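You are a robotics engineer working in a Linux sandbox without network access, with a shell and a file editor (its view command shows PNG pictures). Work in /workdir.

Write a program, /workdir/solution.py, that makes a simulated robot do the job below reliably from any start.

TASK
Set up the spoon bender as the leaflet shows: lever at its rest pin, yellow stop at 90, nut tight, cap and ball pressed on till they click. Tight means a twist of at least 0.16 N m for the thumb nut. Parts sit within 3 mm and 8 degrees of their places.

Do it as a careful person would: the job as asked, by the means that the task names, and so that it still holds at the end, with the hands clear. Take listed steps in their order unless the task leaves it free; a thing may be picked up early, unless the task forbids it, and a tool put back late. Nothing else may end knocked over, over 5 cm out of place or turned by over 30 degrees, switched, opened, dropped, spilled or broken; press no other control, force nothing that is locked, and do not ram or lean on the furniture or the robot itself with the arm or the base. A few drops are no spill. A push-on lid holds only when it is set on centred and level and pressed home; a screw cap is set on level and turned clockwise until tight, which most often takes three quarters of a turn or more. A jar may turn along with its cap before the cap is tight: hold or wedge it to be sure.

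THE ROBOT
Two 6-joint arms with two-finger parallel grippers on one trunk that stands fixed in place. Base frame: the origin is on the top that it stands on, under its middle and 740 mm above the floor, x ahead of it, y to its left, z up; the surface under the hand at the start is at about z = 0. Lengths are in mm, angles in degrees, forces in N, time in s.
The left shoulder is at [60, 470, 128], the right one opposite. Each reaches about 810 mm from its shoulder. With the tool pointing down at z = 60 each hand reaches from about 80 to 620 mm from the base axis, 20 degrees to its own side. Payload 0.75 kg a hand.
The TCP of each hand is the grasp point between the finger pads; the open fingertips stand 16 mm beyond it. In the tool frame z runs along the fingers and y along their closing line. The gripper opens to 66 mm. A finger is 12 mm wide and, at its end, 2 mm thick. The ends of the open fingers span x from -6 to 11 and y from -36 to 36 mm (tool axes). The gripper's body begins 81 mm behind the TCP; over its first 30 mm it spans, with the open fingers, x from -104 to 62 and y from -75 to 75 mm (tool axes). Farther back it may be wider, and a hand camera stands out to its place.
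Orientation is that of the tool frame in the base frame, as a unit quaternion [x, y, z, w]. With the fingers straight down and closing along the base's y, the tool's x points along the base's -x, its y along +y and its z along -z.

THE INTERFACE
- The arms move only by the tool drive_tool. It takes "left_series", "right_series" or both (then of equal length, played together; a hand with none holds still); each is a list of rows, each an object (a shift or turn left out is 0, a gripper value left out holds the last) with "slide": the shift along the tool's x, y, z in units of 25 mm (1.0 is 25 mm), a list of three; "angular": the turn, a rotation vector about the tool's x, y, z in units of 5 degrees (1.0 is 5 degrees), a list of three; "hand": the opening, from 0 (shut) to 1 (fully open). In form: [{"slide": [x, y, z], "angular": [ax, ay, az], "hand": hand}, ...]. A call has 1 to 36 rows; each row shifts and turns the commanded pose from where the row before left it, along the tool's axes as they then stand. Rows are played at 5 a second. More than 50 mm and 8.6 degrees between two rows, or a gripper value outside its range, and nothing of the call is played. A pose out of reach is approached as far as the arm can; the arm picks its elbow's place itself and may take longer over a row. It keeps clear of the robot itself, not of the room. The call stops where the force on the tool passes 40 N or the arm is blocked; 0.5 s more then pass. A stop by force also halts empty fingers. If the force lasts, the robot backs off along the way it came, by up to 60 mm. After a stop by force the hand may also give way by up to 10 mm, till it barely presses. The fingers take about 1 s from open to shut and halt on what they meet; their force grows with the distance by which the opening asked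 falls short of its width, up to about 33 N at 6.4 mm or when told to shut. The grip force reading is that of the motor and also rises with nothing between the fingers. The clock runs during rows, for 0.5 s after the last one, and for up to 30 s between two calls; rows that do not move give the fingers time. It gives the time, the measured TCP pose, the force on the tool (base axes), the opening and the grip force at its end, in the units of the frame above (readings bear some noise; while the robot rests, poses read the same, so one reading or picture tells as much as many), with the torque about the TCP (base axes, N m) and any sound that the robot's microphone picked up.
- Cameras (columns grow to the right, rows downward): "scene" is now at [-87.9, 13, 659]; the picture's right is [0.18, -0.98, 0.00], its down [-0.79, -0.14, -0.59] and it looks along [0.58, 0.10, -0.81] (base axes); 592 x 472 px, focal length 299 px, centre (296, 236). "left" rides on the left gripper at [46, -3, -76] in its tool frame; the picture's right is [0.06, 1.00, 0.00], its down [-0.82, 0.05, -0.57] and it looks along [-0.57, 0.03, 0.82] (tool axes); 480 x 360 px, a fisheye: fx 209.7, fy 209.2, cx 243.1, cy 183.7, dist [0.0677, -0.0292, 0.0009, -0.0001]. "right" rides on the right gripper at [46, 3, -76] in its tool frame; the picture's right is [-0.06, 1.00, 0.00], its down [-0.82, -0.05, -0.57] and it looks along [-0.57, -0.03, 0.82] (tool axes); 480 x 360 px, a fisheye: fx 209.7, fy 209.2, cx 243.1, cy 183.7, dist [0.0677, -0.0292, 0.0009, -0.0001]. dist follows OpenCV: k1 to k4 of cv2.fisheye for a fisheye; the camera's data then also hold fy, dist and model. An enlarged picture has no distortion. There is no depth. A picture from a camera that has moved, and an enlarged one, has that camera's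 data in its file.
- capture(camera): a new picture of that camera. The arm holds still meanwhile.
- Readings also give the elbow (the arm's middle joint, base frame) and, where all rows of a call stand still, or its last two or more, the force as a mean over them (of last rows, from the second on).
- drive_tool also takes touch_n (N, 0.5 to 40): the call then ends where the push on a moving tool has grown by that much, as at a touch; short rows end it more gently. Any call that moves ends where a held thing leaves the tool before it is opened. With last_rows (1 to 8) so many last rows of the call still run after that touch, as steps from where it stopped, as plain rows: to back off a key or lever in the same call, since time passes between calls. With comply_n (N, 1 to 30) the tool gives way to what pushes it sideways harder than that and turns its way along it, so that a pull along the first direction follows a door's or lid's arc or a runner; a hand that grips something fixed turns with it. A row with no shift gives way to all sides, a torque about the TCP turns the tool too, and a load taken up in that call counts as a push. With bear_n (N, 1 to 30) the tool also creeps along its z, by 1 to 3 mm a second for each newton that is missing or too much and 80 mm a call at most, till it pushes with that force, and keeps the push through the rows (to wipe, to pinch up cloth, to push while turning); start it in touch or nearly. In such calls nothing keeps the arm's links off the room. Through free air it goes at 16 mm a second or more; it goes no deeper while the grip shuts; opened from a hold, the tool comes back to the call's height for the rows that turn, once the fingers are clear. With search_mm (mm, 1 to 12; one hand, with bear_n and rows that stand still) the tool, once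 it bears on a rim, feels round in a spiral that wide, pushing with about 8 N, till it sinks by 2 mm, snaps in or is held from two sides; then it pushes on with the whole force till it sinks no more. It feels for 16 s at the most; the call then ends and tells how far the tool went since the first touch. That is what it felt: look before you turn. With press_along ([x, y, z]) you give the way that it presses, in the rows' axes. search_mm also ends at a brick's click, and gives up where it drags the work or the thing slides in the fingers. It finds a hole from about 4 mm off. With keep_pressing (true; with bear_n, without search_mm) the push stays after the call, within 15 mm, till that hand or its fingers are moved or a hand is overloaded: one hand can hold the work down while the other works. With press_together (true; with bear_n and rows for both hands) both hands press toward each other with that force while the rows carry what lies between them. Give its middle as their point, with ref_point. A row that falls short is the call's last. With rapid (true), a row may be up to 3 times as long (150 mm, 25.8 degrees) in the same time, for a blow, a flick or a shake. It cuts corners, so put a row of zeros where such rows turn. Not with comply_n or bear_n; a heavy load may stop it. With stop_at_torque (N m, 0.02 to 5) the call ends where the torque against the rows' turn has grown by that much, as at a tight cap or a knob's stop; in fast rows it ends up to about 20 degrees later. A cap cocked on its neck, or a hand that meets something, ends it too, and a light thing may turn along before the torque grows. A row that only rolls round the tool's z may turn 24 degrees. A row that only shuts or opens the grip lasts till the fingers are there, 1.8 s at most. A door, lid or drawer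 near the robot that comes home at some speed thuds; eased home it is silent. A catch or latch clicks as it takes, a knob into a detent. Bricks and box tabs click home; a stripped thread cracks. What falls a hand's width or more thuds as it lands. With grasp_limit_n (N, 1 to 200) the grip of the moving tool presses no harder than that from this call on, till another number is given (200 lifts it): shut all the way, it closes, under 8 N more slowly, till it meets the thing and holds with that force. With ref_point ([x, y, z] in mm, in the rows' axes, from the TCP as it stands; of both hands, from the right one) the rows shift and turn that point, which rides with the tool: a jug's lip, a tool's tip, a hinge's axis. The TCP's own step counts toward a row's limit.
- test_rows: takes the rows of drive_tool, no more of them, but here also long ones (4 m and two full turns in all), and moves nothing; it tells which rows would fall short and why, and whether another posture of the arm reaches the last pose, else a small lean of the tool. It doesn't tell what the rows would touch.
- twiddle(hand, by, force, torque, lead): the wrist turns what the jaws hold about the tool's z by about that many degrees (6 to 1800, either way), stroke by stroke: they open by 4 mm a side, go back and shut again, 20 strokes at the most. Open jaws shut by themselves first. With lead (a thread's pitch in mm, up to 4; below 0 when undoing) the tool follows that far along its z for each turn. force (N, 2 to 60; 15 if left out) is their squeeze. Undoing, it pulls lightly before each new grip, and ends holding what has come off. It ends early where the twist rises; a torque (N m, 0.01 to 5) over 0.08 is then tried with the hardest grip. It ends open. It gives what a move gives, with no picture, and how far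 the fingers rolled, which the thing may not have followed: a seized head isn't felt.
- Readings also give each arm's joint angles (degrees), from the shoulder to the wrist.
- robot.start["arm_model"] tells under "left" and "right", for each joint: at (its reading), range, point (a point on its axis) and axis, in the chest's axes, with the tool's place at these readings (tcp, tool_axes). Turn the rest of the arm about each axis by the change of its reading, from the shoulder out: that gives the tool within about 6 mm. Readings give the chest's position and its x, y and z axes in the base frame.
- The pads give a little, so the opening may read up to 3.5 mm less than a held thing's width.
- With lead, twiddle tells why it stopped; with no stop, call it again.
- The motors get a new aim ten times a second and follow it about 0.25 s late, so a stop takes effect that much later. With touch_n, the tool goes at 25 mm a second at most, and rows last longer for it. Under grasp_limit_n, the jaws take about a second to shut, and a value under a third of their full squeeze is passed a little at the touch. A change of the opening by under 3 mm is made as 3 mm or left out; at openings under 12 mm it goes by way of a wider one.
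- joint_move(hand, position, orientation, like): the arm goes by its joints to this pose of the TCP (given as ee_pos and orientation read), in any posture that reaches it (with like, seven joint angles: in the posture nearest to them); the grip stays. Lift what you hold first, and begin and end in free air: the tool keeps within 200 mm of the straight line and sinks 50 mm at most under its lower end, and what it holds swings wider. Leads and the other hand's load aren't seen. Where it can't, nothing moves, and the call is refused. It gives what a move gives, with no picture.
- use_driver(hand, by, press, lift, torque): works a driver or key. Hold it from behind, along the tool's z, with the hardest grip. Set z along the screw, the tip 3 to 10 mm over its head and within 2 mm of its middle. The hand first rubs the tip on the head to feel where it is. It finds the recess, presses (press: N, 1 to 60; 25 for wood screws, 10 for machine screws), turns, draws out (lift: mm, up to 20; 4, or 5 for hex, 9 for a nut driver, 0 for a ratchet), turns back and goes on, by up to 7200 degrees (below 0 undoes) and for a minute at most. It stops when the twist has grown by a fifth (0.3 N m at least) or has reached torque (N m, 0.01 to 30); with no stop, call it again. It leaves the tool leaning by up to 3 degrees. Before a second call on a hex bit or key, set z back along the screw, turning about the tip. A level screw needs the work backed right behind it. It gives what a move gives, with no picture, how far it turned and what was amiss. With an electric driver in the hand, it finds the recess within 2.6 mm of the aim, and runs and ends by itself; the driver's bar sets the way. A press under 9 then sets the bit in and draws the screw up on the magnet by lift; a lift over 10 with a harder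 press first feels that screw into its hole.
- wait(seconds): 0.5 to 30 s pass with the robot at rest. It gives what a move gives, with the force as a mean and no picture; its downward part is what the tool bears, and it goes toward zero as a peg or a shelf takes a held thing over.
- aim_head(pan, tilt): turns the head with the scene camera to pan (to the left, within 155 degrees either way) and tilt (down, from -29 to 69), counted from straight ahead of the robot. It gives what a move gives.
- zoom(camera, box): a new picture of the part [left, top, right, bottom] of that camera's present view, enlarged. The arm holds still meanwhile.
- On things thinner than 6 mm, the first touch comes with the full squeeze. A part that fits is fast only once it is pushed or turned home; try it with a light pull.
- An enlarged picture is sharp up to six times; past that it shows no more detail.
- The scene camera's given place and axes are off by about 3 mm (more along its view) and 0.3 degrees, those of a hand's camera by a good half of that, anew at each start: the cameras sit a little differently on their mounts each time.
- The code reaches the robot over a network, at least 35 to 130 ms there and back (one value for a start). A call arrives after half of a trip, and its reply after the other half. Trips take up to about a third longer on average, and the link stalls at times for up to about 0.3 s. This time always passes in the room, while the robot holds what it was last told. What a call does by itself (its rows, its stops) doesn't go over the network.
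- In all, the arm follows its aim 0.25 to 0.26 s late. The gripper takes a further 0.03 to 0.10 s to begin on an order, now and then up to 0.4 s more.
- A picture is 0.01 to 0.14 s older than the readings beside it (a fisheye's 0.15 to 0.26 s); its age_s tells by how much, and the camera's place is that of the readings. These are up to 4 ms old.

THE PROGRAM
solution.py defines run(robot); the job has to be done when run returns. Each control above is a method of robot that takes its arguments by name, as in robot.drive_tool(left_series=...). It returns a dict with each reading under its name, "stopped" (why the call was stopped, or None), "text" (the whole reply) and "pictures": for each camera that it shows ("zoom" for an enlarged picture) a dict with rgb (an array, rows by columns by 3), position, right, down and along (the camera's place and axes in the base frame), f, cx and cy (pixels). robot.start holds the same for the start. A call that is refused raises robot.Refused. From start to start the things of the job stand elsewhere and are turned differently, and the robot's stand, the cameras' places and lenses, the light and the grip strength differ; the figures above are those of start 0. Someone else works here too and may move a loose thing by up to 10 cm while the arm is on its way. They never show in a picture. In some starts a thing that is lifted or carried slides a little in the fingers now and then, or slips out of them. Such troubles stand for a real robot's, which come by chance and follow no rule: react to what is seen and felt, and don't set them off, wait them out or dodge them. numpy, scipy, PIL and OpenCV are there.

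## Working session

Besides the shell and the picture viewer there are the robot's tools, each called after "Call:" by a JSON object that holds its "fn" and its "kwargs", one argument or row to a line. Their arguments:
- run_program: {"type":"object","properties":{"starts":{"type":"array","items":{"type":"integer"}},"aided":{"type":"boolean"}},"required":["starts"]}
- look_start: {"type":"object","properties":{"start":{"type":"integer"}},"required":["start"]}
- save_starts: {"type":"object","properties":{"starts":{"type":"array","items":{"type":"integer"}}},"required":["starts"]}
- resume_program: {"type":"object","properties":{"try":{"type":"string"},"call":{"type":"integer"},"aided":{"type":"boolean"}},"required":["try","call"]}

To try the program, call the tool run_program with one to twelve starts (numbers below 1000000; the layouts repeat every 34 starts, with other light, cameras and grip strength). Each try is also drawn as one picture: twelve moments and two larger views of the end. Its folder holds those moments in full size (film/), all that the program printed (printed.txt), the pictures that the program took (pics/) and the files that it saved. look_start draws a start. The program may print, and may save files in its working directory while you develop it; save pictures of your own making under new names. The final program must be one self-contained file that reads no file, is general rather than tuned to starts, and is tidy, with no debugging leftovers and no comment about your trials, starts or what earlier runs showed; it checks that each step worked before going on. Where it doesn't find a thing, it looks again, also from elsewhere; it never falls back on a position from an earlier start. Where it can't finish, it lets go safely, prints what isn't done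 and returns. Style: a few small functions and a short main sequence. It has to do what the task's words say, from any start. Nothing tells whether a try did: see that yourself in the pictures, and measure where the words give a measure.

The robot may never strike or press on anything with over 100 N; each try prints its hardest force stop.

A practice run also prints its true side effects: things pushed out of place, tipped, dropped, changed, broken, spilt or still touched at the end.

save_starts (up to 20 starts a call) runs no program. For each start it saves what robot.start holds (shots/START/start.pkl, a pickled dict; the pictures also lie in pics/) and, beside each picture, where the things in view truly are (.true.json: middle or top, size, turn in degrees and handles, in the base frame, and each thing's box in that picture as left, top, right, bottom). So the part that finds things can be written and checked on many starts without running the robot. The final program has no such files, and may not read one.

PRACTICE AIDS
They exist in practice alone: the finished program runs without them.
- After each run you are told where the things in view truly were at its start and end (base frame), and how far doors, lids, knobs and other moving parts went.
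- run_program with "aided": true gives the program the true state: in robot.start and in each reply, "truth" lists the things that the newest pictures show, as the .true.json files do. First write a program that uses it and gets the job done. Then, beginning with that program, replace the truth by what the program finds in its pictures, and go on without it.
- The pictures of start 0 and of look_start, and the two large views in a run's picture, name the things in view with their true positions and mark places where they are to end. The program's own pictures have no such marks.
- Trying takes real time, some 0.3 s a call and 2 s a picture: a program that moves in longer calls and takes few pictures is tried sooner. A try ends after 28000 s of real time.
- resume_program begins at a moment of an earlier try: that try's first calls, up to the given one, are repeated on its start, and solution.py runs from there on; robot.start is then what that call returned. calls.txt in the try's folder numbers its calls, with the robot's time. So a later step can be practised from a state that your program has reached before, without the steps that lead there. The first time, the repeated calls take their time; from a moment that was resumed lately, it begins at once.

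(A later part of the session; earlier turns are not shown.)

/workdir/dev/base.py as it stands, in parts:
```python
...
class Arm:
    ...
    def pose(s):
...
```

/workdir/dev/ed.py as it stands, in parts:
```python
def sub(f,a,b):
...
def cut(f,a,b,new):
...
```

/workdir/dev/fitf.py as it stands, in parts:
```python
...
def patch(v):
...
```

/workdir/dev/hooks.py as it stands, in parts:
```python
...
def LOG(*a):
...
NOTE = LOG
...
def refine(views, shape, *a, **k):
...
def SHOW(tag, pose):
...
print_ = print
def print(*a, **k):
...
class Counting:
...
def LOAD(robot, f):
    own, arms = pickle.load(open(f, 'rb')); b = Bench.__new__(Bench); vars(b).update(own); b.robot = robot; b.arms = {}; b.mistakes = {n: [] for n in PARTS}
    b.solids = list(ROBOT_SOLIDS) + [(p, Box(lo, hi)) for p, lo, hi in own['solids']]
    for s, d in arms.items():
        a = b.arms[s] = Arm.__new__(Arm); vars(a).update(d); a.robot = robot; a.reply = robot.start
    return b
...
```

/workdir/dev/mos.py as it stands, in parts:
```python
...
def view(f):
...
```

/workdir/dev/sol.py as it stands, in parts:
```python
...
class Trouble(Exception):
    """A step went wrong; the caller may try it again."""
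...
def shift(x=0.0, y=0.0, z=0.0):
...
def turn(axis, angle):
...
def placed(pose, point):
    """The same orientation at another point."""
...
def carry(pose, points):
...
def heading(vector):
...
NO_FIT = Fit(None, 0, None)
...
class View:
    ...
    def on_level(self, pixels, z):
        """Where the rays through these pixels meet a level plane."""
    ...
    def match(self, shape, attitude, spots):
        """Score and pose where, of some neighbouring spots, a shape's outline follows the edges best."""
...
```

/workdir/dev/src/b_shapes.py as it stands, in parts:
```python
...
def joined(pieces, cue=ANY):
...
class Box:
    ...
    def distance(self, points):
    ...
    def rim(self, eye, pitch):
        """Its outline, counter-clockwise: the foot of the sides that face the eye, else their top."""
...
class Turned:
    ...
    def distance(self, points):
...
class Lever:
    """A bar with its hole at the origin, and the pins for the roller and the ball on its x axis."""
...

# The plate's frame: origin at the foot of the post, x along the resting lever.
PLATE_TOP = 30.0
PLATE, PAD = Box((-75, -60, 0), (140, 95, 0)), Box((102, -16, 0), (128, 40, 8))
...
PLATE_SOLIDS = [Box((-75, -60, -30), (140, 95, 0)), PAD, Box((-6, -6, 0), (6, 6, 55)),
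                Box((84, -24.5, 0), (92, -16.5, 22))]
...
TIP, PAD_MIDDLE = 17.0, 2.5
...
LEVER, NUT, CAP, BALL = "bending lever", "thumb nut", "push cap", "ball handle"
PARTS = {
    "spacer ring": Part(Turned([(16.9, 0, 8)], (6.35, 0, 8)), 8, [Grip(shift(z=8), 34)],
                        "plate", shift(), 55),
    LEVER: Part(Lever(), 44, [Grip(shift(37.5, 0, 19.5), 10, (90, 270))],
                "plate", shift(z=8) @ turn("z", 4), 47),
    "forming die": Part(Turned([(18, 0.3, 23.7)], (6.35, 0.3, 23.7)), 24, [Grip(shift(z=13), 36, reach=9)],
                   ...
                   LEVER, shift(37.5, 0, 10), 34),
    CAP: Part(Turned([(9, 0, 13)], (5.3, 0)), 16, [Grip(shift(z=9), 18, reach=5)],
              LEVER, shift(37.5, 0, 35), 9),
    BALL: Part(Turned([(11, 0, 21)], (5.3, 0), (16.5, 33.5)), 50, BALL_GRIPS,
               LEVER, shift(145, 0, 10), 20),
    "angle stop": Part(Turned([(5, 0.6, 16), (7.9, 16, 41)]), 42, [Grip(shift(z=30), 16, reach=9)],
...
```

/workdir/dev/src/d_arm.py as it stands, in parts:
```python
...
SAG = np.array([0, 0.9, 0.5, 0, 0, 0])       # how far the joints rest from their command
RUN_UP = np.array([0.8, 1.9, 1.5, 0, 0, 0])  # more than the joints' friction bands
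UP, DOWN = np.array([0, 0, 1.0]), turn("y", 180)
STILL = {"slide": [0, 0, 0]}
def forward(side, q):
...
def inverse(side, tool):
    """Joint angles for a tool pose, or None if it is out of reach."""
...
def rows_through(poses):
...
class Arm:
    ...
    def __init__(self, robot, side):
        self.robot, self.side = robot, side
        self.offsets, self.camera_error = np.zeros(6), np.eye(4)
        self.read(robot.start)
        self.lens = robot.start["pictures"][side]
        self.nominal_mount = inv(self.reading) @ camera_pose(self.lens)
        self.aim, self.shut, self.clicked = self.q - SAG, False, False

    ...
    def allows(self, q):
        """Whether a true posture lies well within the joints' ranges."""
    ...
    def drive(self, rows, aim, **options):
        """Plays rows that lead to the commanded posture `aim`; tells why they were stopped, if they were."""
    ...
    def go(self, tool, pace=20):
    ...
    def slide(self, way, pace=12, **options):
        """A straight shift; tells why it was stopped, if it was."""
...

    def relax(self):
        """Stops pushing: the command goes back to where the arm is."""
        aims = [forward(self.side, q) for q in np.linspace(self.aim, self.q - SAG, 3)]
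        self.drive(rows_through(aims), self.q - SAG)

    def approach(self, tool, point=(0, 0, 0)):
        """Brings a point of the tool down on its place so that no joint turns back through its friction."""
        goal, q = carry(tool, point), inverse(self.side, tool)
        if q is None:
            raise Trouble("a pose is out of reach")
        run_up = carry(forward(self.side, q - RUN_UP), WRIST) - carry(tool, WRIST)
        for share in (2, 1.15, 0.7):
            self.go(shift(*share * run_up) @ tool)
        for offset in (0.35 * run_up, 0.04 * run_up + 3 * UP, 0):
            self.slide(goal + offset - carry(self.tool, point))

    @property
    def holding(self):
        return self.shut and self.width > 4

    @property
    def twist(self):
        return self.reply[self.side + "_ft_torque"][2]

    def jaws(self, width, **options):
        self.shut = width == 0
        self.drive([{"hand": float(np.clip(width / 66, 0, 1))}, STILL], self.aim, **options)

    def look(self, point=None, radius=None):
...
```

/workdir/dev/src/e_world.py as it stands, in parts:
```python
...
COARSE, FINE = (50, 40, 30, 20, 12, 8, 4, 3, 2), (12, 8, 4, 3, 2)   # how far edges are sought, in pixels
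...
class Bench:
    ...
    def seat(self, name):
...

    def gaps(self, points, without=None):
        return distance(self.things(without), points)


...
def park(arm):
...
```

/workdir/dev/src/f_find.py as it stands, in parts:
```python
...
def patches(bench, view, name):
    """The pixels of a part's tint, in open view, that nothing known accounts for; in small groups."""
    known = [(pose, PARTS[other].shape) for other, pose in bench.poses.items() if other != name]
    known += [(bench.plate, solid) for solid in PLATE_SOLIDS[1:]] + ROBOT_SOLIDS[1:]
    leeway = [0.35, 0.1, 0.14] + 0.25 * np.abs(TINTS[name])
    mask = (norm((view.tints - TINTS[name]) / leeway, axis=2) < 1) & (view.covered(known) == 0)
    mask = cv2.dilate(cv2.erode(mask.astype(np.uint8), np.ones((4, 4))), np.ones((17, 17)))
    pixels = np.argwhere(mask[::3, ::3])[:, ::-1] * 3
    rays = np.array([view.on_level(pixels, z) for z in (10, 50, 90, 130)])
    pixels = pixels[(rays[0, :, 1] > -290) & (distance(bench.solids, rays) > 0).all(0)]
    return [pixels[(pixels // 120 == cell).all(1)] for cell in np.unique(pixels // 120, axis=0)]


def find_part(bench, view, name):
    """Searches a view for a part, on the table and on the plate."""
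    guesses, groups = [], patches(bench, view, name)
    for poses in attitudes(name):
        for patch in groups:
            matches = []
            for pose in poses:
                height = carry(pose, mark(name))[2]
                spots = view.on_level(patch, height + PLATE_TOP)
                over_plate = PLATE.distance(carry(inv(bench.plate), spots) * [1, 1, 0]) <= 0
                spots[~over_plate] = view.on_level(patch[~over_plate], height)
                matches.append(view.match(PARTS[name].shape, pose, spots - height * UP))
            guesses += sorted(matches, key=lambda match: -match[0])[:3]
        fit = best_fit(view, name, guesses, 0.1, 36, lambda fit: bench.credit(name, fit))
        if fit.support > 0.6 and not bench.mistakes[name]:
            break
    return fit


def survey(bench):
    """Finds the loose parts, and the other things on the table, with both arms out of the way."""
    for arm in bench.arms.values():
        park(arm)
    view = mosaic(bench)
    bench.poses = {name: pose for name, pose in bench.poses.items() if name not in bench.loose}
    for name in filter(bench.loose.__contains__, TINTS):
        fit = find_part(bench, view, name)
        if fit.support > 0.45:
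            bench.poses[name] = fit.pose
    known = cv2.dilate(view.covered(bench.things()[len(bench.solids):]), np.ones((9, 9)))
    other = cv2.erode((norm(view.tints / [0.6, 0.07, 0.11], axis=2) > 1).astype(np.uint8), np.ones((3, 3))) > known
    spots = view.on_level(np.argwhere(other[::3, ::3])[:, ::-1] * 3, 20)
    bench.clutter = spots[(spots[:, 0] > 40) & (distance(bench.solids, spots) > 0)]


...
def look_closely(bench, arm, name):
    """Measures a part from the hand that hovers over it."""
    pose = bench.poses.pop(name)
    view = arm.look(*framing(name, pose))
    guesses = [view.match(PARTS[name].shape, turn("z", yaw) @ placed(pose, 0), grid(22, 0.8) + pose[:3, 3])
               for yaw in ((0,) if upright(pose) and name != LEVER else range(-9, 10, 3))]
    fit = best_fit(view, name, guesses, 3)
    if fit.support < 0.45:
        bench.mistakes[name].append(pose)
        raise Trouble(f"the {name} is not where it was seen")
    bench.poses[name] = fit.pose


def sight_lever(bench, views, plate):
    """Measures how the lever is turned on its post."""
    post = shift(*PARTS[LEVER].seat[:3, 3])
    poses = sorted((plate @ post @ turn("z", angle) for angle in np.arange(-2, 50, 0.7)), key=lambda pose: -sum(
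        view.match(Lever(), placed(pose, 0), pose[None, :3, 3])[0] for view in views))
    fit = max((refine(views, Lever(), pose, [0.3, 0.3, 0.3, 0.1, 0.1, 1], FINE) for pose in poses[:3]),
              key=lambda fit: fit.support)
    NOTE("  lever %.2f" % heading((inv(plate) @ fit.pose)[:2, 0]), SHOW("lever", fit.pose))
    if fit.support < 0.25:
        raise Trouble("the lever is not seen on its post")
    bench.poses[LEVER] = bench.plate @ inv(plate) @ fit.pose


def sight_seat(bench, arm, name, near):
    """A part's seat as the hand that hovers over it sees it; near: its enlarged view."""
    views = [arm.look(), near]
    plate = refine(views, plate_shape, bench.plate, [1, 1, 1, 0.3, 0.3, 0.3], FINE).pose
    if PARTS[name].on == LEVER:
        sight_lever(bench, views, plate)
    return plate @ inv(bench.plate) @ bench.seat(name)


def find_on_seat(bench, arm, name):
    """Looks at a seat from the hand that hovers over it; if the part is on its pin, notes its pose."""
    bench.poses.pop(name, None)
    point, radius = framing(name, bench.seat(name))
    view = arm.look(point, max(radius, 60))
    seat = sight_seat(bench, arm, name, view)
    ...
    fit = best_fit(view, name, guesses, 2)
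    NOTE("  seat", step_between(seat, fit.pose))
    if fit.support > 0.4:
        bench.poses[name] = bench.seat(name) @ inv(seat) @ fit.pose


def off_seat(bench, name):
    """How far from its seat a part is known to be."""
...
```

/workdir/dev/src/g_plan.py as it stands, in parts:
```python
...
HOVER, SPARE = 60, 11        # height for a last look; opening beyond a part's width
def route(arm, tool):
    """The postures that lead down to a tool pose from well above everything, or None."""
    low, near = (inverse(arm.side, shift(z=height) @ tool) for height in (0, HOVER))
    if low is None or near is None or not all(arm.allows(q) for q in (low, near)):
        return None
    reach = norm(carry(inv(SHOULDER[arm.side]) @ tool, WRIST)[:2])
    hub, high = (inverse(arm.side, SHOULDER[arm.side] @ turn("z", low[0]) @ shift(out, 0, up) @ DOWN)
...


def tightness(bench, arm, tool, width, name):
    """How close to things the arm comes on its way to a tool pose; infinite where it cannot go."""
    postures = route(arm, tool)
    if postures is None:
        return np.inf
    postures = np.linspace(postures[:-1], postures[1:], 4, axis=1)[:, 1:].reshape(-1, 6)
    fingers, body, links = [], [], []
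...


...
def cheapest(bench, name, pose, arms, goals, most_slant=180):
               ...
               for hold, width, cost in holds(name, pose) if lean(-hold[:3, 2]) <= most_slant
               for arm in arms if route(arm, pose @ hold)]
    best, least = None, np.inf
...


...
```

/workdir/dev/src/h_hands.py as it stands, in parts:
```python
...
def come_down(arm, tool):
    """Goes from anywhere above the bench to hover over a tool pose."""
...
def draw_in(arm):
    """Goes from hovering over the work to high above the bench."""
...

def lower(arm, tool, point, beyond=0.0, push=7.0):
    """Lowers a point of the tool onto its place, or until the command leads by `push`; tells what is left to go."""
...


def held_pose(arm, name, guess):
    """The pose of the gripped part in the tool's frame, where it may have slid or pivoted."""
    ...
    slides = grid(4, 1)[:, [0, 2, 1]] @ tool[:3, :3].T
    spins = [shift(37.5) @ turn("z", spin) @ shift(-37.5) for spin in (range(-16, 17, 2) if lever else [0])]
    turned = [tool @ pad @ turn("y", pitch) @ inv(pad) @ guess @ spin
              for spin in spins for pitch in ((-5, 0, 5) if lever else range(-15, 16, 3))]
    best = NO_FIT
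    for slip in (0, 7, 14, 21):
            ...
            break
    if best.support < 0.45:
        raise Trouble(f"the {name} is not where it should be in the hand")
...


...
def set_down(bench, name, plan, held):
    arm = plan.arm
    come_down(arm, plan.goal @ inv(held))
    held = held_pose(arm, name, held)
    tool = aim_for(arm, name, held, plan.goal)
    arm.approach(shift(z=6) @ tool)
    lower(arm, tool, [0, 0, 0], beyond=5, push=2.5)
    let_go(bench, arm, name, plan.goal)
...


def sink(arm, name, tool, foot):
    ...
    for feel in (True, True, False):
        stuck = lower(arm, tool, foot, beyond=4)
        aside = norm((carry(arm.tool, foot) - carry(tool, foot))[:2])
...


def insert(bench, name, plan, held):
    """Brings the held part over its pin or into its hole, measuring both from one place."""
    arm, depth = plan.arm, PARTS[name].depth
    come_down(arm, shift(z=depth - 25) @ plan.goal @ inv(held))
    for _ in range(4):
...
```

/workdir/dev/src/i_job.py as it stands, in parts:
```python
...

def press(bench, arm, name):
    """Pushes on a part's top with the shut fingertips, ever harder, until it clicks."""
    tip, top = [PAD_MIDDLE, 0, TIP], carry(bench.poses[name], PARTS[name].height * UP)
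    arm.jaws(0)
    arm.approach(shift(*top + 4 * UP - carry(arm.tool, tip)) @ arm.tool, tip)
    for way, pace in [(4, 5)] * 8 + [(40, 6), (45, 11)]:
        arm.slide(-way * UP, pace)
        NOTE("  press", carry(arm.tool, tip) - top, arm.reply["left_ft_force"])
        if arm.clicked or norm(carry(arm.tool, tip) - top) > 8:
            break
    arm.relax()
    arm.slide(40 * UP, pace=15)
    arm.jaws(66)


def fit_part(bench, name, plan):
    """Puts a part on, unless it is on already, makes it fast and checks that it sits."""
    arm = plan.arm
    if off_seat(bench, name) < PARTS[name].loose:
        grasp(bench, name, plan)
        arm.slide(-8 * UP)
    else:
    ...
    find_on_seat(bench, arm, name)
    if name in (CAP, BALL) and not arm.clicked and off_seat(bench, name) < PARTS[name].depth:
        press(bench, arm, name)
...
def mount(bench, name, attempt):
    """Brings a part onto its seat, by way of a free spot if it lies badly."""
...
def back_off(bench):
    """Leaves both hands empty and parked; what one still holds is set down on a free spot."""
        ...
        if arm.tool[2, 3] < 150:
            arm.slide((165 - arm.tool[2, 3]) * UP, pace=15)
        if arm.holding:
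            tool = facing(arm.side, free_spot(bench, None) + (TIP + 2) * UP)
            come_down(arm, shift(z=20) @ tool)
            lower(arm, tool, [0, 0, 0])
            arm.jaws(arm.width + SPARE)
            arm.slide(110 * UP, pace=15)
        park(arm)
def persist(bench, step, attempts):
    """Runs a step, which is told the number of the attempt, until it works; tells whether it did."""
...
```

```bash
cd /workdir; python3 - <<'E'
import sys; sys.path.insert(0,'dev')
from ed import *
import inspect; print(inspect.getsource(sub))
sub('d_arm.py','''UP, DOWN =''','''STIFFNESS = np.repeat([4.8, 1.2], 3)         # N m a degree
UP, DOWN =''')
sub('d_arm.py','''self.aim, self.shut, self.clicked = self.q - SAG, False, False''','''self.aim, self.shut, self.clicked, self.tare = self.q - SAG, False, False, 0.0''')
cut('d_arm.py','    def relax(self):','    def approach(','''    def push(self, force):
        """Pushes down so many newtons harder, straining each joint by its share so that nothing slides aside."""
        aim = self.aim + force * self.strain
        self.drive(rows_through([forward(self.side, q) for q in (self.aim, aim)]) + [STILL] * 2, aim, rapid=True)

    def relax(self):
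        if self.load > 2:
            self.push(-self.load)
        self.aim = self.q - SAG

''')
sub('d_arm.py','''            self.slide(goal + offset - carry(self.tool, point))
''','''            self.slide(goal + offset - carry(self.tool, point))
        self.tare += self.load

    @property
    def load(self):
        """How much harder the tool is pushed up than at the end of its last approach."""
        return self.reply[self.side + "_ft_force"][2] - self.tare

    @property
    def strain(self):
        """How far each joint is commanded past the arm for a newton's push down."""
        rises = [forward(self.side, q)[2, 3] - self.tool[2, 3] for q in self.q + self.offsets + np.eye(6)]
        return -np.degrees(rises) / 1000 / STIFFNESS
''')
cut('h_hands.py','def lower(','def held_pose','''def lower(arm, tool, point, beyond=0.0, push=9.0):
    """Lowers a point of the tool onto its place, or until it meets a push; tells what is left to go."""
    goal = carry(tool, point)
    left = carry(arm.tool, point) - goal
    stride = np.clip((arm.tool - forward(arm.side, arm.q + arm.offsets + push * arm.strain))[2, 3], 2, 9)
    for _ in range(50):
        if left[2] + beyond < 0.7 or arm.load > push:
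            break
        if arm.slide(-np.clip(left[2] + beyond, 1.2, stride) * UP - np.clip(left, -1, 1) * [0.6, 0.6, 0]):
            break
        left = carry(arm.tool, point) - goal
    return left[2]


''')
sub('h_hands.py','''    lower(arm, tool, [0, 0, 0], beyond=5, push=2.5)''','''    lower(arm, tool, [0, 0, 0], beyond=5, push=4)''')
sub('h_hands.py','''stuck = lower(arm, tool, foot, beyond=4)''','''stuck = lower(arm, tool, foot, beyond=4, push=4.5)''')
sub('h_hands.py','''    come_down(arm, plan.goal @ inv(held))
''','''    come_down(arm, plan.goal @ plan.hold)
''')
sub('h_hands.py','''shift(z=depth - 25) @ plan.goal @ inv(held))''','''shift(z=depth - 25) @ plan.goal @ plan.hold)''')
sub('g_plan.py','''    if low is None or near is None or not all(arm.allows(q) for q in (low, near)):
        return None
''','''    if low is None or near is None:
        return None
''')
sub('g_plan.py','''def tightness(bench, arm, tool, width, name):
    """How close to things the arm comes on its way to a tool pose; infinite where it cannot go."""
    postures = route(arm, tool)
    if postures is None:
        return np.inf
''','''def reaches(arm, tool):
    return all(arm.allows(inverse(arm.side, shift(z=height) @ tool)) for height in (0, HOVER))


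def tightness(bench, arm, tool, width, name):
    """How close to things the arm comes on its way to a tool pose; infinite where it cannot go."""
    if not reaches(arm, tool):
        return np.inf
    postures = route(arm, tool)
''')
sub('g_plan.py','for arm in arms if route(arm, pose @ hold)]','for arm in arms if reaches(arm, pose @ hold)]')
cut('i_job.py','def press(','def fit_part','''def press(bench, arm, name):
    """Pushes on a part's top with the shut fingertips, ever harder, until it clicks."""
    tip, top = [PAD_MIDDLE, 0, TIP], carry(bench.poses[name], PARTS[name].height * UP)
    tool = shift(*top - carry(arm.tool, tip)) @ arm.tool
    arm.jaws(0)
    for force in (18, 32, 48, 64):
        arm.approach(shift(z=4) @ tool, tip)
        lower(arm, tool, tip, beyond=6, push=3)
        arm.push(force)
        NOTE("  press", force, carry(arm.tool, tip) - top, arm.reply["left_ft_force"])
        arm.relax()
        arm.slide(15 * UP)
        if arm.clicked:
            break
    arm.slide(30 * UP, pace=15)
    arm.jaws(66)


''')
sub('i_job.py','off_seat(bench, name) < PARTS[name].depth:','off_seat(bench, name) < PARTS[name].loose:')
sub('i_job.py','''            arm.slide((165 - arm.tool[2, 3]) * UP, pace=15)
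''','''            rises = [rise for rise in range(0, int(170 - arm.tool[2, 3]), 10)
                     if arm.allows(inverse(arm.side, shift(z=rise) @ arm.tool))]
            arm.slide(max(rises, default=HOVER) * UP, pace=15)
            draw_in(arm)
''')
sub('i_job.py','''            come_down(arm, shift(z=20) @ tool)
            lower(arm, tool, [0, 0, 0])
            arm.jaws''','''            come_down(arm, shift(z=20) @ tool)
            arm.approach(shift(z=65) @ tool)
            lower(arm, tool, [0, 0, 0], push=5)
            arm.jaws''')
sub('b_shapes.py','''18, reach=5)],
              LEVER, shift(37.5, 0, 35), 9),''','''18, reach=6.5)],
              LEVER, shift(37.5, 0, 35), 9, 3),''')
sub('b_shapes.py','''LEVER, shift(145, 0, 10), 20),''','''LEVER, shift(145, 0, 10), 20, 8),''')
sub('f_find.py','''    if fit.support > 0.4:
        bench.poses[name] = bench.seat''','''    if fit.support > 0.45:
        bench.poses[name] = bench.seat''')
sub('f_find.py','''    if fit.support < 0.45:
        bench.mistakes''','''    if fit.support < 0.36:
        bench.mistakes''')
E
sed -i 's/a.robot = robot; a.reply = robot.start/a.robot = robot; a.reply = robot.start; a.tare = 0/' dev/hooks.py
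cat > /tmp/h.py <<'E'
def run(robot):
    b=LOAD(Counting(robot),'/workdir/runs/023_start2/state_323.pkl')
    try:
        persist(b, lambda attempt: mount(b, CAP, attempt), 2)
        persist(b, lambda attempt: mount(b, BALL, attempt), 2)
        back_off(b)
    except Exception: LOG(traceback.format_exc()[-600:]); print_('FAILED')
    pickle.dump(_drives, open('drives.pkl', 'wb'))
E
dev/build.sh /tmp/h.py
```

```text
def sub(f,a,b):
    f='/workdir/dev/src/'+f; s=open(f).read(); assert s.count(a)==1,(f,a,s.count(a)); open(f,'w').write(s.replace(a,b))
```

Call:
{"fn": "resume_program", "kwargs": {
  "try": "023_start2",
  "call": 323,
  "aided": true
}}

```text
start 2: the program ran to its end; ended at 590 s after 56 calls; force stops 1, the hardest at 41 N; side effects: none; picture: runs/025_start2/film.png
truly, at the start (base frame, mm): spacer ring middle [206.0, 421.0, 4.0], turned -53.0 degrees; bending lever middle [263.0, -54.0, 22.0], turned 0.0 degrees; forming die middle [108.0, 138.0, 12.0], turned -32.0 degrees; roller middle [420.0, 172.0, 12.0], turned 147.0 degrees; tall stop middle [418.0, -50.0, 29.0], turned 2.0 degrees; angle stop middle [277.0, -161.0, 21.0], turned -47.0 degrees; thumb nut middle [219.0, 266.0, 12.0], turned 36.0 degrees; push cap middle [120.0, -46.0, 8.0], turned 88.0 degrees; ball handle middle [176.0, 16.0, 15.0], turned 179.0 degrees; leaflet middle [574.0, -540.0, 133.0], turned -90.0 degrees; long tube middle [330.0, -340.0, 10.0], turned 0.0 degrees; long tube middle [350.0, -280.0, 10.0], turned 0.0 degrees; short tube middle [430.0, -220.0, 10.0], turned 0.0 degrees; short tube middle [310.0, -220.0, 10.0], turned 0.0 degrees; clamp bar middle [320.0, -740.0, 6.0], turned -90.0 degrees; locating stop middle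 [392.0, -807.0, 29.0], turned -90.0 degrees
truly, at the end (base frame, mm): bending lever middle [275.0, 58.0, 60.0], turned -90.0 degrees; forming die middle [275.0, 130.0, 60.0], turned 51.0 degrees; roller middle [275.0, 92.0, 60.0], turned -166.0 degrees; tall stop middle [418.0, -50.0, 29.0], turned 2.0 degrees; angle stop middle [277.0, -161.0, 21.0], turned -47.0 degrees; thumb nut middle [275.0, 130.0, 85.0], turned 8.0 degrees; push cap middle [275.0, 93.0, 81.0], turned 173.0 degrees; ball handle middle [176.0, 16.0, 15.0], turned 179.0 degrees; long tube middle [330.0, -340.0, 10.0], turned 0.0 degrees; long tube middle [350.0, -280.0, 10.0], turned 0.0 degrees; short tube middle [310.0, -220.0, 10.0], turned 0.0 degrees; leaflet middle [574.0, -540.0, 133.0], turned -90.0 degrees; short tube middle [430.0, -220.0, 10.0], turned 0.0 degrees; short stop rack middle [410.0, -140.0, 10.0], turned -90.0 degrees; clamp bar middle [320.0, -740.0, 6.0], turned -90.0 degrees; locating stop middle [392.0, -807.0, 29.0], turned -90.0 degrees
```

```bash
cd /workdir; cat runs/025_start2/log.txt | cut -c1-170; cat > dev/dr.py <<'E'
"""python3 dev/dr.py RUN n0 n1 [x,y,z]: the drives of a run"""
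import sys; sys.path.insert(0,'/workdir/dev')
from stiff import *
D=pickle.load(open('/workdir/runs/%s/drives.pkl'%sys.argv[1],'rb')); p=eval(sys.argv[4]) if len(sys.argv)>4 else [0,0,0]
for d in D:
    if not int(sys.argv[2])<=d['n']<=int(sys.argv[3]): continue
    T=forward(d['side'],d['q']+d['off'])
    print(d['n'],d['side'][0],carry(T,p).round(1),T[:2,2].round(2),d['F'],d['w'],*(['q',d['q'].round()] if len(sys.argv)>5 else []),'STOP' if d['stop'] else '',d['heard'] or '')
E
python3 dev/dr.py 025_start2 24 60 [2.5,0,18.5]
```

```text
state 0 push cap
== push cap 0 t 502.9
 take left w 18 slant 0 tilt 0 to [275.04  92.9   72.94] 0
  close v1 sup 0.86
  moved [-0.9   1.98  0.27] [ 0.02 -0.01  0.  ]
  held v2 sup 0.86 [ 2.17 -0.   18.49] [ 0.59 -0.48  1.37 -0.61 -0.34  0.  ] w 16.9
  lever -0.33 v4 sup 0.55
  held v5 sup 0.78 [ 1.99  0.28 18.96] [ 0.18  0.27 -0.47 -0.2  -0.77  0.  ] w 16.9
  entry [-0.32 -0.72 10.98] [-0.41 -0.78 -0.63]
  stuck [ 0.24 -0.65  9.37] [-0.4, -0.9, 9.4] 16.9
   # 28 {'the left tool went since the first touch': '[0.3, 1.5, -8.3]', 'stopped in row 2 (left hand)': 'it sank and bears again, or is held from two sides; the commande
  stuck [0.74 0.1  0.6 ] [-0.7, 1.5, 12.0] 16.9
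  lever -0.09 v7 sup 0.51
  close v6 sup 0.90
  seat [-0.59  0.47  0.88  0.    0.01 -0.  ]
   # 45 {'heard': 'snap'}
  press 18 [ 0.42 -0.06 -0.5 ] [-1.9, 4.1, 19.9]
  lever -0.19 v9 sup 0.47
  close v8 sup 0.90
  seat [-0.37  0.15 -0.13 -0.01  0.02 -0.  ]
state 52 ball handle
== ball handle 0 t 572.3
 take right w 33 slant 60 tilt 25 to [165. -50.   0.] 0
   # 54 {'stopped in row 28 (right hand)': 'the force on the tool passed its limit at 41 N (the readings are from '}
PRINT a move was cut short: stopped in row 28 (right hand): the force on the tool passed its limit at 41 N (the readings are from after the stop) (hand on the other arm);
PRINT the arm did not get where it was sent
24 l [273.   92.4  93.7] [ 0.02 -0.03] [0.2, -0.7, 1.3] 16.9  
25 l [274.   93.4  88.7] [ 0.02 -0.03] [-0.6, -0.5, 2.6] 16.9  
26 l [274.8  92.2  84.3] [ 0.01 -0.03] [0.0, 0.6, 2.3] 16.9  
27 l [275.4  92.3  82.7] [ 0.02 -0.03] [-0.4, -0.9, 9.4] 16.9  
28 l [275.8  93.6  74.2] [ 0.02 -0.04] [-1.3, 0.9, 3.2] 16.9 STOP 
29 l [275.9  93.7  74.2] [ 0.02 -0.04] [-0.7, 2.6, 4.7] 16.9  
30 l [275.9  93.   73.9] [ 0.02 -0.05] [-0.7, 1.5, 12.0] 16.9  
31 l [275.8  93.   74.2] [ 0.03 -0.05] [-0.4, 2.8, 4.0] 16.9  
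32 l [277.5  89.5  74.8] [ 0.03 -0.07] [0.6, -0.2, 0.1] 28.9  
33 l [277.3  91.5 125.6] [ 0.03 -0.05] [0.0, 0.1, -3.1] 28.9  
36 l [276.9  90.9 126.9] [ 0.03 -0.05] [0.5, -0.3, -2.9] 0.0  
37 l [264.8  91.1 139.6] [ 0.04 -0.06] [3.2, -4.7, 0.4] 0.0  
38 l [263.5  92.6 127. ] [ 0.03 -0.06] [0.0, -0.3, 3.2] 0.0  
39 l [270.   94.4 106.3] [ 0.03 -0.05] [-0.2, -1.1, 3.3] 0.0  
40 l [273.4  93.2 100. ] [ 0.03 -0.05] [-0.4, -1.2, 2.0] 0.0  
41 l [274.9  93.1  96.4] [ 0.03 -0.05] [-0.5, -0.8, 1.5] 0.0  
42 l [275.6  92.8  92.9] [ 0.03 -0.05] [-1.0, -1.3, 3.1] 0.0  
43 l [275.8  92.5  89.5] [ 0.03 -0.05] [0.6, -1.2, 1.7] 0.0  
44 l [276.   92.4  89.2] [ 0.03 -0.05] [0.0, -1.0, 11.2] 0.0  
45 l [276.1  93.   87.9] [ 0.03 -0.05] [-1.9, 4.1, 19.9] 0.0  snap
46 l [275.6  92.6  88. ] [ 0.02 -0.05] [-1.9, 0.9, 7.8] 0.0  
47 l [274.2  95.8  92.1] [ 0.01 -0.03] [-1.6, 2.6, -1.0] 0.0  
48 l [275.2  95.3 116.2] [ 0.01 -0.02] [0.2, -0.1, -3.3] 0.0  
49 l [275.7  95.2 117.4] [ 0.01 -0.02] [0.9, -1.6, -2.6] 66.0  
52 l [239.6 161.5 186.7] [ 0.01 -0.02] [2.0, -4.2, 0.9] 66.0  
53 r [ 309.2 -437.3  219.9] [-0.01 -0.  ] [0.4, 0.1, -1.0] 66.0  
54 r [182.6  30.7 133.6] [ 0.17 -0.22] [1.0, 11.9, 5.6] 66.0 STOP 
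55 l [323.2 453.4 233.8] [0.03 0.09] [4.1, -0.6, 1.8] 66.0  
56 r [ 315.  -433.8  228.6] [0.01 0.  ] [3.4, 1.0, 2.9] 66.0  
```

```bash
cd /workdir; python3 - <<'E'
import sys; sys.path.insert(0,'dev')
from ed import *
sub('h_hands.py','''    arm = plan.arm
    arm.jaws(66)
    come_down(arm, bench.poses[name] @ plan.hold)''','''    arm = plan.arm
    park(bench.arms["right" if arm.side == "left" else "left"])
    arm.jaws(66)
    come_down(arm, bench.poses[name] @ plan.hold)''')
sub('i_job.py','arm.slide(15 * UP)\n        if arm.clicked:\n            break\n    arm.slide(30 * UP, pace=15)','arm.slide(45 * UP, pace=15)\n        if arm.clicked:\n            break')
cut('h_hands.py','    spins = [shift(37.5)','    best = NO_FIT','''    spins = range(-18, 19, 2 if lever else 6) if lever or abs(guess[2, 2]) < 0.9 else [0]
    turned = [tool @ pad @ turn("y", pitch) @ turn("z", spin) @ inv(pad) @ guess
              for spin in spins for pitch in range(-15, 16, 5 if lever else 3)]
''')
sub('h_hands.py','''    if best.support < 0.45:''','''    if best.support < 0.42:''')
cut('f_find.py','def sight_lever','def sight_seat','''def sight_lever(bench, views, plate):
    """Measures how the lever is turned on its post, by the sides of its bar."""
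    post = shift(*PARTS[LEVER].seat[:3, 3])
    poses = sorted((plate @ post @ turn("z", angle) for angle in np.arange(-2, 50, 0.7)), key=lambda pose: -sum(
        view.match(bar_sides, placed(pose, 0), pose[None, :3, 3])[0] for view in views))
    fit = max((refine(views, bar_sides, pose, [0.3, 0.3, 0.3, 0.1, 0.1, 1], FINE) for pose in poses[:3]),
              key=lambda fit: fit.support)
    NOTE("  lever %.2f" % heading((inv(plate) @ fit.pose)[:2, 0]), SHOW("lever", fit.pose))
    if fit.support < 0.3:
        raise Trouble("the lever is not seen on its post")
    bench.poses[LEVER] = bench.plate @ inv(plate) @ fit.pose


''')
sub('b_shapes.py','''# The plate's frame:''','''def bar_sides(eye):
    return joined(Box((55, -15, 0), (160, 15, 10)).rim(eye, 3)[::2])


# The plate's frame:''')
sub('e_world.py','''    def gaps(self, points''','''    def tops(self):
        """Pose and box of the level tops on which a part may have fallen, from the lowest up."""
        lever = [] if LEVER in self.loose else [(self.poses[LEVER], Lever.bar)]
        return [(self.plate, PLATE), (self.plate, PAD)] + lever

    def gaps(self, points''')
sub('f_find.py','''                spots = view.on_level(patch, height + PLATE_TOP)
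                over_plate = PLATE.distance(carry(inv(bench.plate), spots) * [1, 1, 0]) <= 0
                spots[~over_plate] = view.on_level(patch[~over_plate], height)
                matches.append(view.match(PARTS[name].shape, pose, spots - height * UP))
''','''                spots = view.on_level(patch, height) - height * UP
                for frame, box in bench.tops():
                    raised = view.on_level(patch, height + carry(frame, box.high)[2]) - height * UP
                    over = box.distance(carry(inv(frame), raised)) < 1
                    spots[over] = raised[over]
                matches.append(view.match(PARTS[name].shape, pose, spots))
''')
sub('f_find.py','''for other, pose in bench.poses.items() if other != name]
    known +=''','''for other, pose in bench.poses.items()
             if other != name and (other != LEVER or LEVER in bench.loose)]
    known +=''')
sub('f_find.py','[(bench.plate, solid) for solid in PLATE_SOLIDS[1:]] + ROBOT','[(bench.plate, solid) for solid in PLATE_SOLIDS[2:]] + ROBOT')
sub('f_find.py','"""Searches a view for a part, on the table and on the plate."""','"""Searches a view for a part, on the table and on the bender."""')
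E
dev/build.sh dev/none.py; cat dev/surv.py dev/findtest.py | head -70
```

```text
"""python3 dev/surv.py RUN STATE SCENE_INDEX name  -> re-run find_part on a saved survey"""
import sys,json; sys.path.insert(0,'/workdir/dev')
from plantest import *
from PIL import Image
def pic(f):
    d=json.load(open(f+'.json')); d['rgb']=np.array(Image.open(f+'.png').convert('RGB')); return d
class Fake:
    def __init__(s,run,n): s.run,s.n=run,n
    def capture(s,camera): return {'pictures':{'scene':pic('%s/pics/%03d_scene'%(s.run,s.n))}}
    def zoom(s,camera,box): s.n+=1; return {'pictures':{'zoom':pic('%s/pics/%03d_zoom'%(s.run,s.n))}}
def surveys(run):
    ns=sorted(int(f.split('/')[-1].split('_')[0]) for f in glob.glob(run+'/pics/*_scene.png'))
    return [n for n in ns if len(glob.glob('%s/pics/%03d_zoom.png'%(run,n+6))) and not any(m in ns for m in range(n+1,n+7)) and all(glob.glob('%s/pics/%03d_zoom.png'%(run,n+k)) for k in range(1,7))]
def state_before(run,n):
    return '%s/state_%d.pkl'%(run,max([k for k in (int(f.split('_')[-1][:-4]) for f in glob.glob(run+'/state_*.pkl')) if k<=n]))
def setup(run,n):
    b=LOAD(state_before(run,n)); b.robot=Fake(run,n); b.poses={k:p for k,p in b.poses.items() if k not in b.loose}; v=mosaic(b); return b,v
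def crop(v,pt,half=80,poses=()):
    im=np.clip(v.rgb,0,255).astype(np.uint8).copy()
    for sh,p in poses:
        for q in v.outline(sh,p)[1]: cv2.circle(im,tuple(int(c) for c in np.round(q*16)),8,(255,0,255),-1,cv2.LINE_AA,4)
    return cv2.resize(cv2.getRectSubPix(im,(2*half,2*half),tuple(map(float,v.pixels(np.array(pt,float))))),(320,320),interpolation=cv2.INTER_CUBIC)
import sys,time; sys.path.insert(0,'/workdir/dev')
from mos import *
import sol
exec(open('/workdir/dev/truthw.py').read())
def fake(n):
    v,w,tr=mosaic_(n)
    b=Bench.__new__(Bench); b.poses={}; b.solids=list(ROBOT_SOLIDS); b.whole=w; b.clutter=np.zeros((0,3))
    red, green, blue = np.moveaxis(w.rgb, 2, 0)
    spots = w.on_level(np.argwhere((blue > 1.5 * red + 4) & (blue > 1.15 * green))[:, ::-1], PLATE_TOP)
    spots = spots[(spots[:, 0] > 80) & (spots[:, 0] < 700)]; spot = spots[norm(spots - np.median(spots, axis=0), axis=1) < 150].mean(0)
    gs=[shift(*spot) @ turn("z", yaw) @ shift(*-(PLATE.low + PLATE.high) / 2) for yaw in (-120,-90,-60)]
    f=max((refine([v], plate_shape, g, [30, 30, .1, 0.1, 0.1, 30], COARSE) for g in gs),key=lambda f:f.support); b.plate=f.pose
    return b,v,tr
if __name__=='__main__':
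  for n in map(int,sys.argv[1:]):
    b,v,tr=fake(n); t0=time.time(); find_furniture(b)
    print('==',n,'walls',b.solids[6][0][1,3],b.solids[5][0][0,3],'leaflets',[(carry(p,[0,0,0])[:2]+96*np.array([-np.sin(np.radians(heading(p[:2,0]))),np.cos(np.radians(heading(p[:2,0])))])).round().tolist()+[round(heading(p[:2,0]))] for p,_ in b.solids[3:5]],'true',[t['centre'][:2]+[t['yaw']] for t in tr if t['name']=='leaflet'])
    out=[]; b.mistakes={n:[] for n in PARTS}
    for name in TINTS:
        t1=time.time(); f=find_part(b,v,name); b.poses[name]=f.pose
        t=[t for t in tr if t['name']==name][0]
        c=carry(f.pose,[71.5,0,22] if name=='bending lever' else [0,0,PARTS[name].height/2])
        e=norm(c-t['centre']); out.append('%s %.2f e%.0f t%.0f%s'%(name.split()[0],f.support,e,time.time()-t1,' !!' if e>10 or abs(lean(f.pose[:3,2])-t['tilt'])>12 else ''))
    print('  ',' | '.join(out))
    draw(v,[(PARTS[k].shape,p) for k,p in b.poses.items()],f'/workdir/view/find{n}.png')
```

Call:
{"fn": "run_program", "kwargs": {
  "starts": [5,6,8,10,12],
  "aided": true
}}

```text
start 5: the program ran to its end; ended at 2254 s after 1156 calls; force stops 0; side effects: none; picture: runs/026_start5/film.png
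truly, at the start (base frame, mm): spacer ring middle [261.0, 275.0, 4.0], turned -107.0 degrees; bending lever middle [254.0, -47.0, 22.0], turned -3.0 degrees; forming die middle [392.0, 93.0, 12.0], turned -125.0 degrees; roller middle [118.0, 104.0, 12.0], turned -69.0 degrees; tall stop middle [320.0, -142.0, 33.0], turned -119.0 degrees; angle stop middle [399.0, -154.0, 21.0], turned 5.0 degrees; thumb nut middle [328.0, 314.0, 12.0], turned -44.0 degrees; push cap middle [176.0, -126.0, 8.0], turned -130.0 degrees; ball handle middle [605.0, -170.0, 15.0], turned -6.0 degrees; short stop rack middle [298.0, -130.0, 10.0], turned -119.0 degrees; short tube middle [310.0, -220.0, 10.0], turned 0.0 degrees; leaflet middle [545.0, 125.0, 133.0], turned -87.0 degrees; short tube middle [430.0, -220.0, 10.0], turned 0.0 degrees; long tube middle [350.0, -280.0, 10.0], turned 0.0 degrees; long tube middle [330.0, -340.0, 10.0], turned 0.0 degrees
truly, at the end (base frame, mm): spacer ring middle [275.0, 130.0, 34.0], turned -136.0 degrees; bending lever middle [274.0, 59.0, 60.0], turned -91.0 degrees; forming die middle [275.0, 130.0, 60.0], turned 144.0 degrees; roller middle [275.0, 93.0, 60.0], turned -129.0 degrees; tall stop middle [320.0, -142.0, 33.0], turned -119.0 degrees; angle stop middle [399.0, -154.0, 21.0], turned 5.0 degrees; thumb nut middle [275.0, 130.0, 85.0], turned 167.0 degrees; push cap middle [172.0, -45.0, 8.0], turned -106.0 degrees; ball handle middle [605.0, -170.0, 15.0], turned -6.0 degrees; long tube middle [330.0, -340.0, 10.0], turned 0.0 degrees; long tube middle [350.0, -280.0, 10.0], turned 0.0 degrees; short tube middle [310.0, -220.0, 10.0], turned 0.0 degrees; leaflet middle [574.0, -540.0, 133.0], turned -90.0 degrees; short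 tube middle [430.0, -220.0, 10.0], turned 0.0 degrees; short stop rack middle [298.0, -130.0, 10.0], turned -119.0 degrees; clamp bar middle [320.0, -740.0, 6.0], turned -90.0 degrees

start 6: the program ran to its end; ended at 995 s after 653 calls; force stops 0; side effects: none; picture: runs/026_start6/film.png
truly, at the start (base frame, mm): spacer ring middle [76.0, 336.0, 4.0], turned -59.0 degrees; bending lever middle [321.0, -54.0, 22.0], turned 4.0 degrees; forming die middle [396.0, 129.0, 12.0], turned -86.0 degrees; roller middle [207.0, 327.0, 12.0], turned 84.0 degrees; tall stop middle [482.0, -135.0, 33.0], turned -78.0 degrees; angle stop middle [346.0, -108.0, 21.0], turned -143.0 degrees; thumb nut middle [329.0, 267.0, 12.0], turned 1.0 degrees; push cap middle [100.0, 25.0, 8.0], turned 17.0 degrees; ball handle middle [411.0, 46.0, 15.0], turned -100.0 degrees; short tube middle [310.0, -220.0, 10.0], turned 0.0 degrees; short stop rack middle [457.0, -140.0, 10.0], turned -78.0 degrees; short tube middle [430.0, -220.0, 10.0], turned 0.0 degrees; leaflet middle [571.0, 119.0, 133.0], turned -89.0 degrees; long tube middle [350.0, -280.0, 10.0], turned 0.0 degrees; long tube middle [330.0, -340.0, 10.0], turned 0.0 degrees
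truly, at the end (base frame, mm): spacer ring middle [275.0, 130.0, 34.0], turned 92.0 degrees; bending lever middle [274.0, 58.0, 60.0], turned -91.0 degrees; forming die middle [275.0, 130.0, 60.0], turned -174.0 degrees; roller middle [275.0, 93.0, 60.0], turned -158.0 degrees; tall stop middle [239.0, 172.0, 43.0], turned 101.0 degrees; angle stop middle [336.0, 152.0, 35.0], turned 158.0 degrees; thumb nut middle [275.0, 130.0, 85.0], turned -168.0 degrees; push cap middle [275.0, 93.0, 81.0], turned -126.0 degrees; ball handle middle [274.0, -15.0, 73.0], turned 62.0 degrees; long tube middle [330.0, -340.0, 10.0], turned 0.0 degrees; long tube middle [350.0, -280.0, 10.0], turned 0.0 degrees; short tube middle [310.0, -220.0, 10.0], turned 0.0 degrees; leaflet middle [574.0, -540.0, 133.0], turned -90.0 degrees; short tube middle [430.0, -220.0, 10.0], turned 0.0 degrees; clamp bar middle [320.0, -740.0, 6.0], turned -90.0 degrees; short stop rack middle [453.0, -142.0, 10.0], turned -79.0 degrees

start 8: the program ran to its end; ended at 1253 s after 811 calls; force stops 0; side effects: none; picture: runs/026_start8/film.png
truly, at the start (base frame, mm): spacer ring middle [141.0, 341.0, 4.0], turned 127.0 degrees; bending lever middle [258.0, -63.0, 22.0], turned -23.0 degrees; forming die middle [333.0, 441.0, 12.0], turned -52.0 degrees; roller middle [85.0, 168.0, 12.0], turned -121.0 degrees; tall stop middle [507.0, -77.0, 29.0], turned -133.0 degrees; angle stop middle [379.0, -46.0, 8.0], turned -160.0 degrees; thumb nut middle [314.0, 341.0, 12.0], turned 132.0 degrees; push cap middle [210.0, -187.0, 8.0], turned -170.0 degrees; ball handle middle [330.0, -169.0, 15.0], turned -94.0 degrees; leaflet middle [574.0, -540.0, 133.0], turned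 -90.0 degrees; long tube middle [330.0, -340.0, 10.0], turned 0.0 degrees; long tube middle [350.0, -280.0, 10.0], turned 0.0 degrees; short tube middle [430.0, -220.0, 10.0], turned 0.0 degrees; short tube middle [310.0, -220.0, 10.0], turned 0.0 degrees; clamp bar middle [320.0, -740.0, 6.0], turned -90.0 degrees; leaflet middle [510.0, 212.0, 133.0], turned -79.0 degrees
truly, at the end (base frame, mm): spacer ring middle [275.0, 130.0, 34.0], turned -142.0 degrees; bending lever middle [274.0, 59.0, 60.0], turned -91.0 degrees; forming die middle [275.0, 130.0, 60.0], turned -80.0 degrees; roller middle [274.0, 93.0, 60.0], turned -31.0 degrees; tall stop middle [239.0, 172.0, 43.0], turned -102.0 degrees; angle stop middle [336.0, 152.0, 35.0], turned 18.0 degrees; thumb nut middle [275.0, 130.0, 85.0], turned 142.0 degrees; push cap middle [274.0, 93.0, 81.0], turned -82.0 degrees; ball handle middle [273.0, -15.0, 73.0], turned 86.0 degrees; long tube middle [330.0, -340.0, 10.0], turned 0.0 degrees; long tube middle [350.0, -280.0, 10.0], turned 0.0 degrees; short tube middle [310.0, -220.0, 10.0], turned 0.0 degrees; leaflet middle [574.0, -540.0, 133.0], turned -90.0 degrees; short tube middle [430.0, -220.0, 10.0], turned 0.0 degrees; leaflet middle [510.0, 212.0, 133.0], turned -79.0 degrees; clamp bar middle [320.0, -740.0, 6.0], turned -90.0 degrees

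start 10: the program ran to its end; ended at 1139 s after 759 calls; force stops 0; side effects: none; picture: runs/026_start10/film.png
truly, at the start (base frame, mm): spacer ring middle [169.0, 178.0, 4.0], turned -3.0 degrees; bending lever middle [362.0, -25.0, 22.0], turned 8.0 degrees; forming die middle [279.0, 489.0, 12.0], turned 52.0 degrees; roller middle [398.0, 344.0, 12.0], turned 20.0 degrees; tall stop middle [532.0, -75.0, 29.0], turned 111.0 degrees; angle stop middle [486.0, -48.0, 21.0], turned 109.0 degrees; thumb nut middle [320.0, 426.0, 12.0], turned 67.0 degrees; push cap middle [110.0, 27.0, 8.0], turned -8.0 degrees; ball handle middle [223.0, -124.0, 15.0], turned 160.0 degrees; leaflet middle [624.0, -490.0, 133.0], turned -90.0 degrees; long tube middle [380.0, -290.0, 10.0], turned 0.0 degrees; clamp bar middle [370.0, -690.0, 6.0], turned -90.0 degrees; long tube middle [400.0, -230.0, 10.0], turned 0.0 degrees; locating stop middle [442.0, -757.0, 29.0], turned -90.0 degrees; locating stop middle [498.0, -757.0, 29.0], turned -90.0 degrees; short tube middle [360.0, -170.0, 10.0], turned 0.0 degrees
truly, at the end (base frame, mm): spacer ring middle [325.0, 180.0, 34.0], turned -67.0 degrees; bending lever middle [324.0, 108.0, 60.0], turned -91.0 degrees; forming die middle [325.0, 180.0, 60.0], turned -166.0 degrees; roller middle [325.0, 143.0, 60.0], turned -10.0 degrees; tall stop middle [289.0, 222.0, 43.0], turned -123.0 degrees; angle stop middle [386.0, 202.0, 35.0], turned 96.0 degrees; thumb nut middle [325.0, 180.0, 85.0], turned 130.0 degrees; push cap middle [325.0, 143.0, 81.0], turned -99.0 degrees; ball handle middle [323.0, 35.0, 73.0], turned 73.0 degrees; long tube middle [380.0, -290.0, 10.0], turned 0.0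 degrees; long tube middle [400.0, -230.0, 10.0], turned 0.0 degrees; short tube middle [360.0, -170.0, 10.0], turned 0.0 degrees; clamp bar middle [370.0, -690.0, 6.0], turned -90.0 degrees; leaflet middle [624.0, -490.0, 133.0], turned -90.0 degrees; short tube middle [480.0, -170.0, 10.0], turned 0.0 degrees; locating stop middle [442.0, -757.0, 29.0], turned -90.0 degrees

start 12: the program ran to its end; ended at 1571 s after 925 calls; force stops 0; side effects: none; picture: runs/026_start12/film.png
truly, at the start (base frame, mm): spacer ring middle [188.0, 165.0, 4.0], turned -137.0 degrees; bending lever middle [303.0, -123.0, 22.0], turned 176.0 degrees; forming die middle [464.0, 108.0, 12.0], turned -71.0 degrees; roller middle [442.0, 270.0, 12.0], turned 129.0 degrees; tall stop middle [483.0, -142.0, 33.0], turned -88.0 degrees; angle stop middle [433.0, -144.0, 25.0], turned -88.0 degrees; thumb nut middle [382.0, 302.0, 12.0], turned 15.0 degrees; push cap middle [185.0, -109.0, 8.0], turned 68.0 degrees; ball handle middle [578.0, -140.0, 15.0], turned 68.0 degrees; short tube middle [360.0, -220.0, 10.0], turned 0.0 degrees; short stop rack middle [458.0, -143.0, 10.0], turned -88.0 degrees; long tube middle [400.0, -280.0, 10.0], turned 0.0 degrees; short tube middle [480.0, -220.0, 10.0], turned 0.0 degrees; long tube middle [380.0, -340.0, 10.0], turned 0.0 degrees; leaflet middle [624.0, 112.0, 133.0], turned -91.0 degrees
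truly, at the end (base frame, mm): spacer ring middle [325.0, 130.0, 34.0], turned 132.0 degrees; bending lever middle [325.0, 59.0, 60.0], turned -90.0 degrees; forming die middle [325.0, 130.0, 60.0], turned -154.0 degrees; roller middle [325.0, 94.0, 60.0], turned -80.0 degrees; tall stop middle [289.0, 172.0, 43.0], turned -57.0 degrees; angle stop middle [386.0, 152.0, 35.0], turned -118.0 degrees; thumb nut middle [325.0, 130.0, 85.0], turned -13.0 degrees; push cap middle [325.0, 93.0, 81.0], turned 40.0 degrees; ball handle middle [324.0, -15.0, 73.0], turned 30.0 degrees; long tube middle [380.0, -340.0, 10.0], turned 0.0 degrees; long tube middle [400.0, -280.0, 10.0], turned 0.0 degrees; short tube middle [360.0, -220.0, 10.0], turned 0.0 degrees; short tube middle [480.0, -220.0, 10.0], turned 0.0 degrees; leaflet middle [624.0, -540.0, 133.0], turned -90.0 degrees; short stop rack middle [449.0, -148.0, 10.0], turned -87.0 degrees; clamp bar middle [370.0, -740.0, 6.0], turned -90.0 degrees
```

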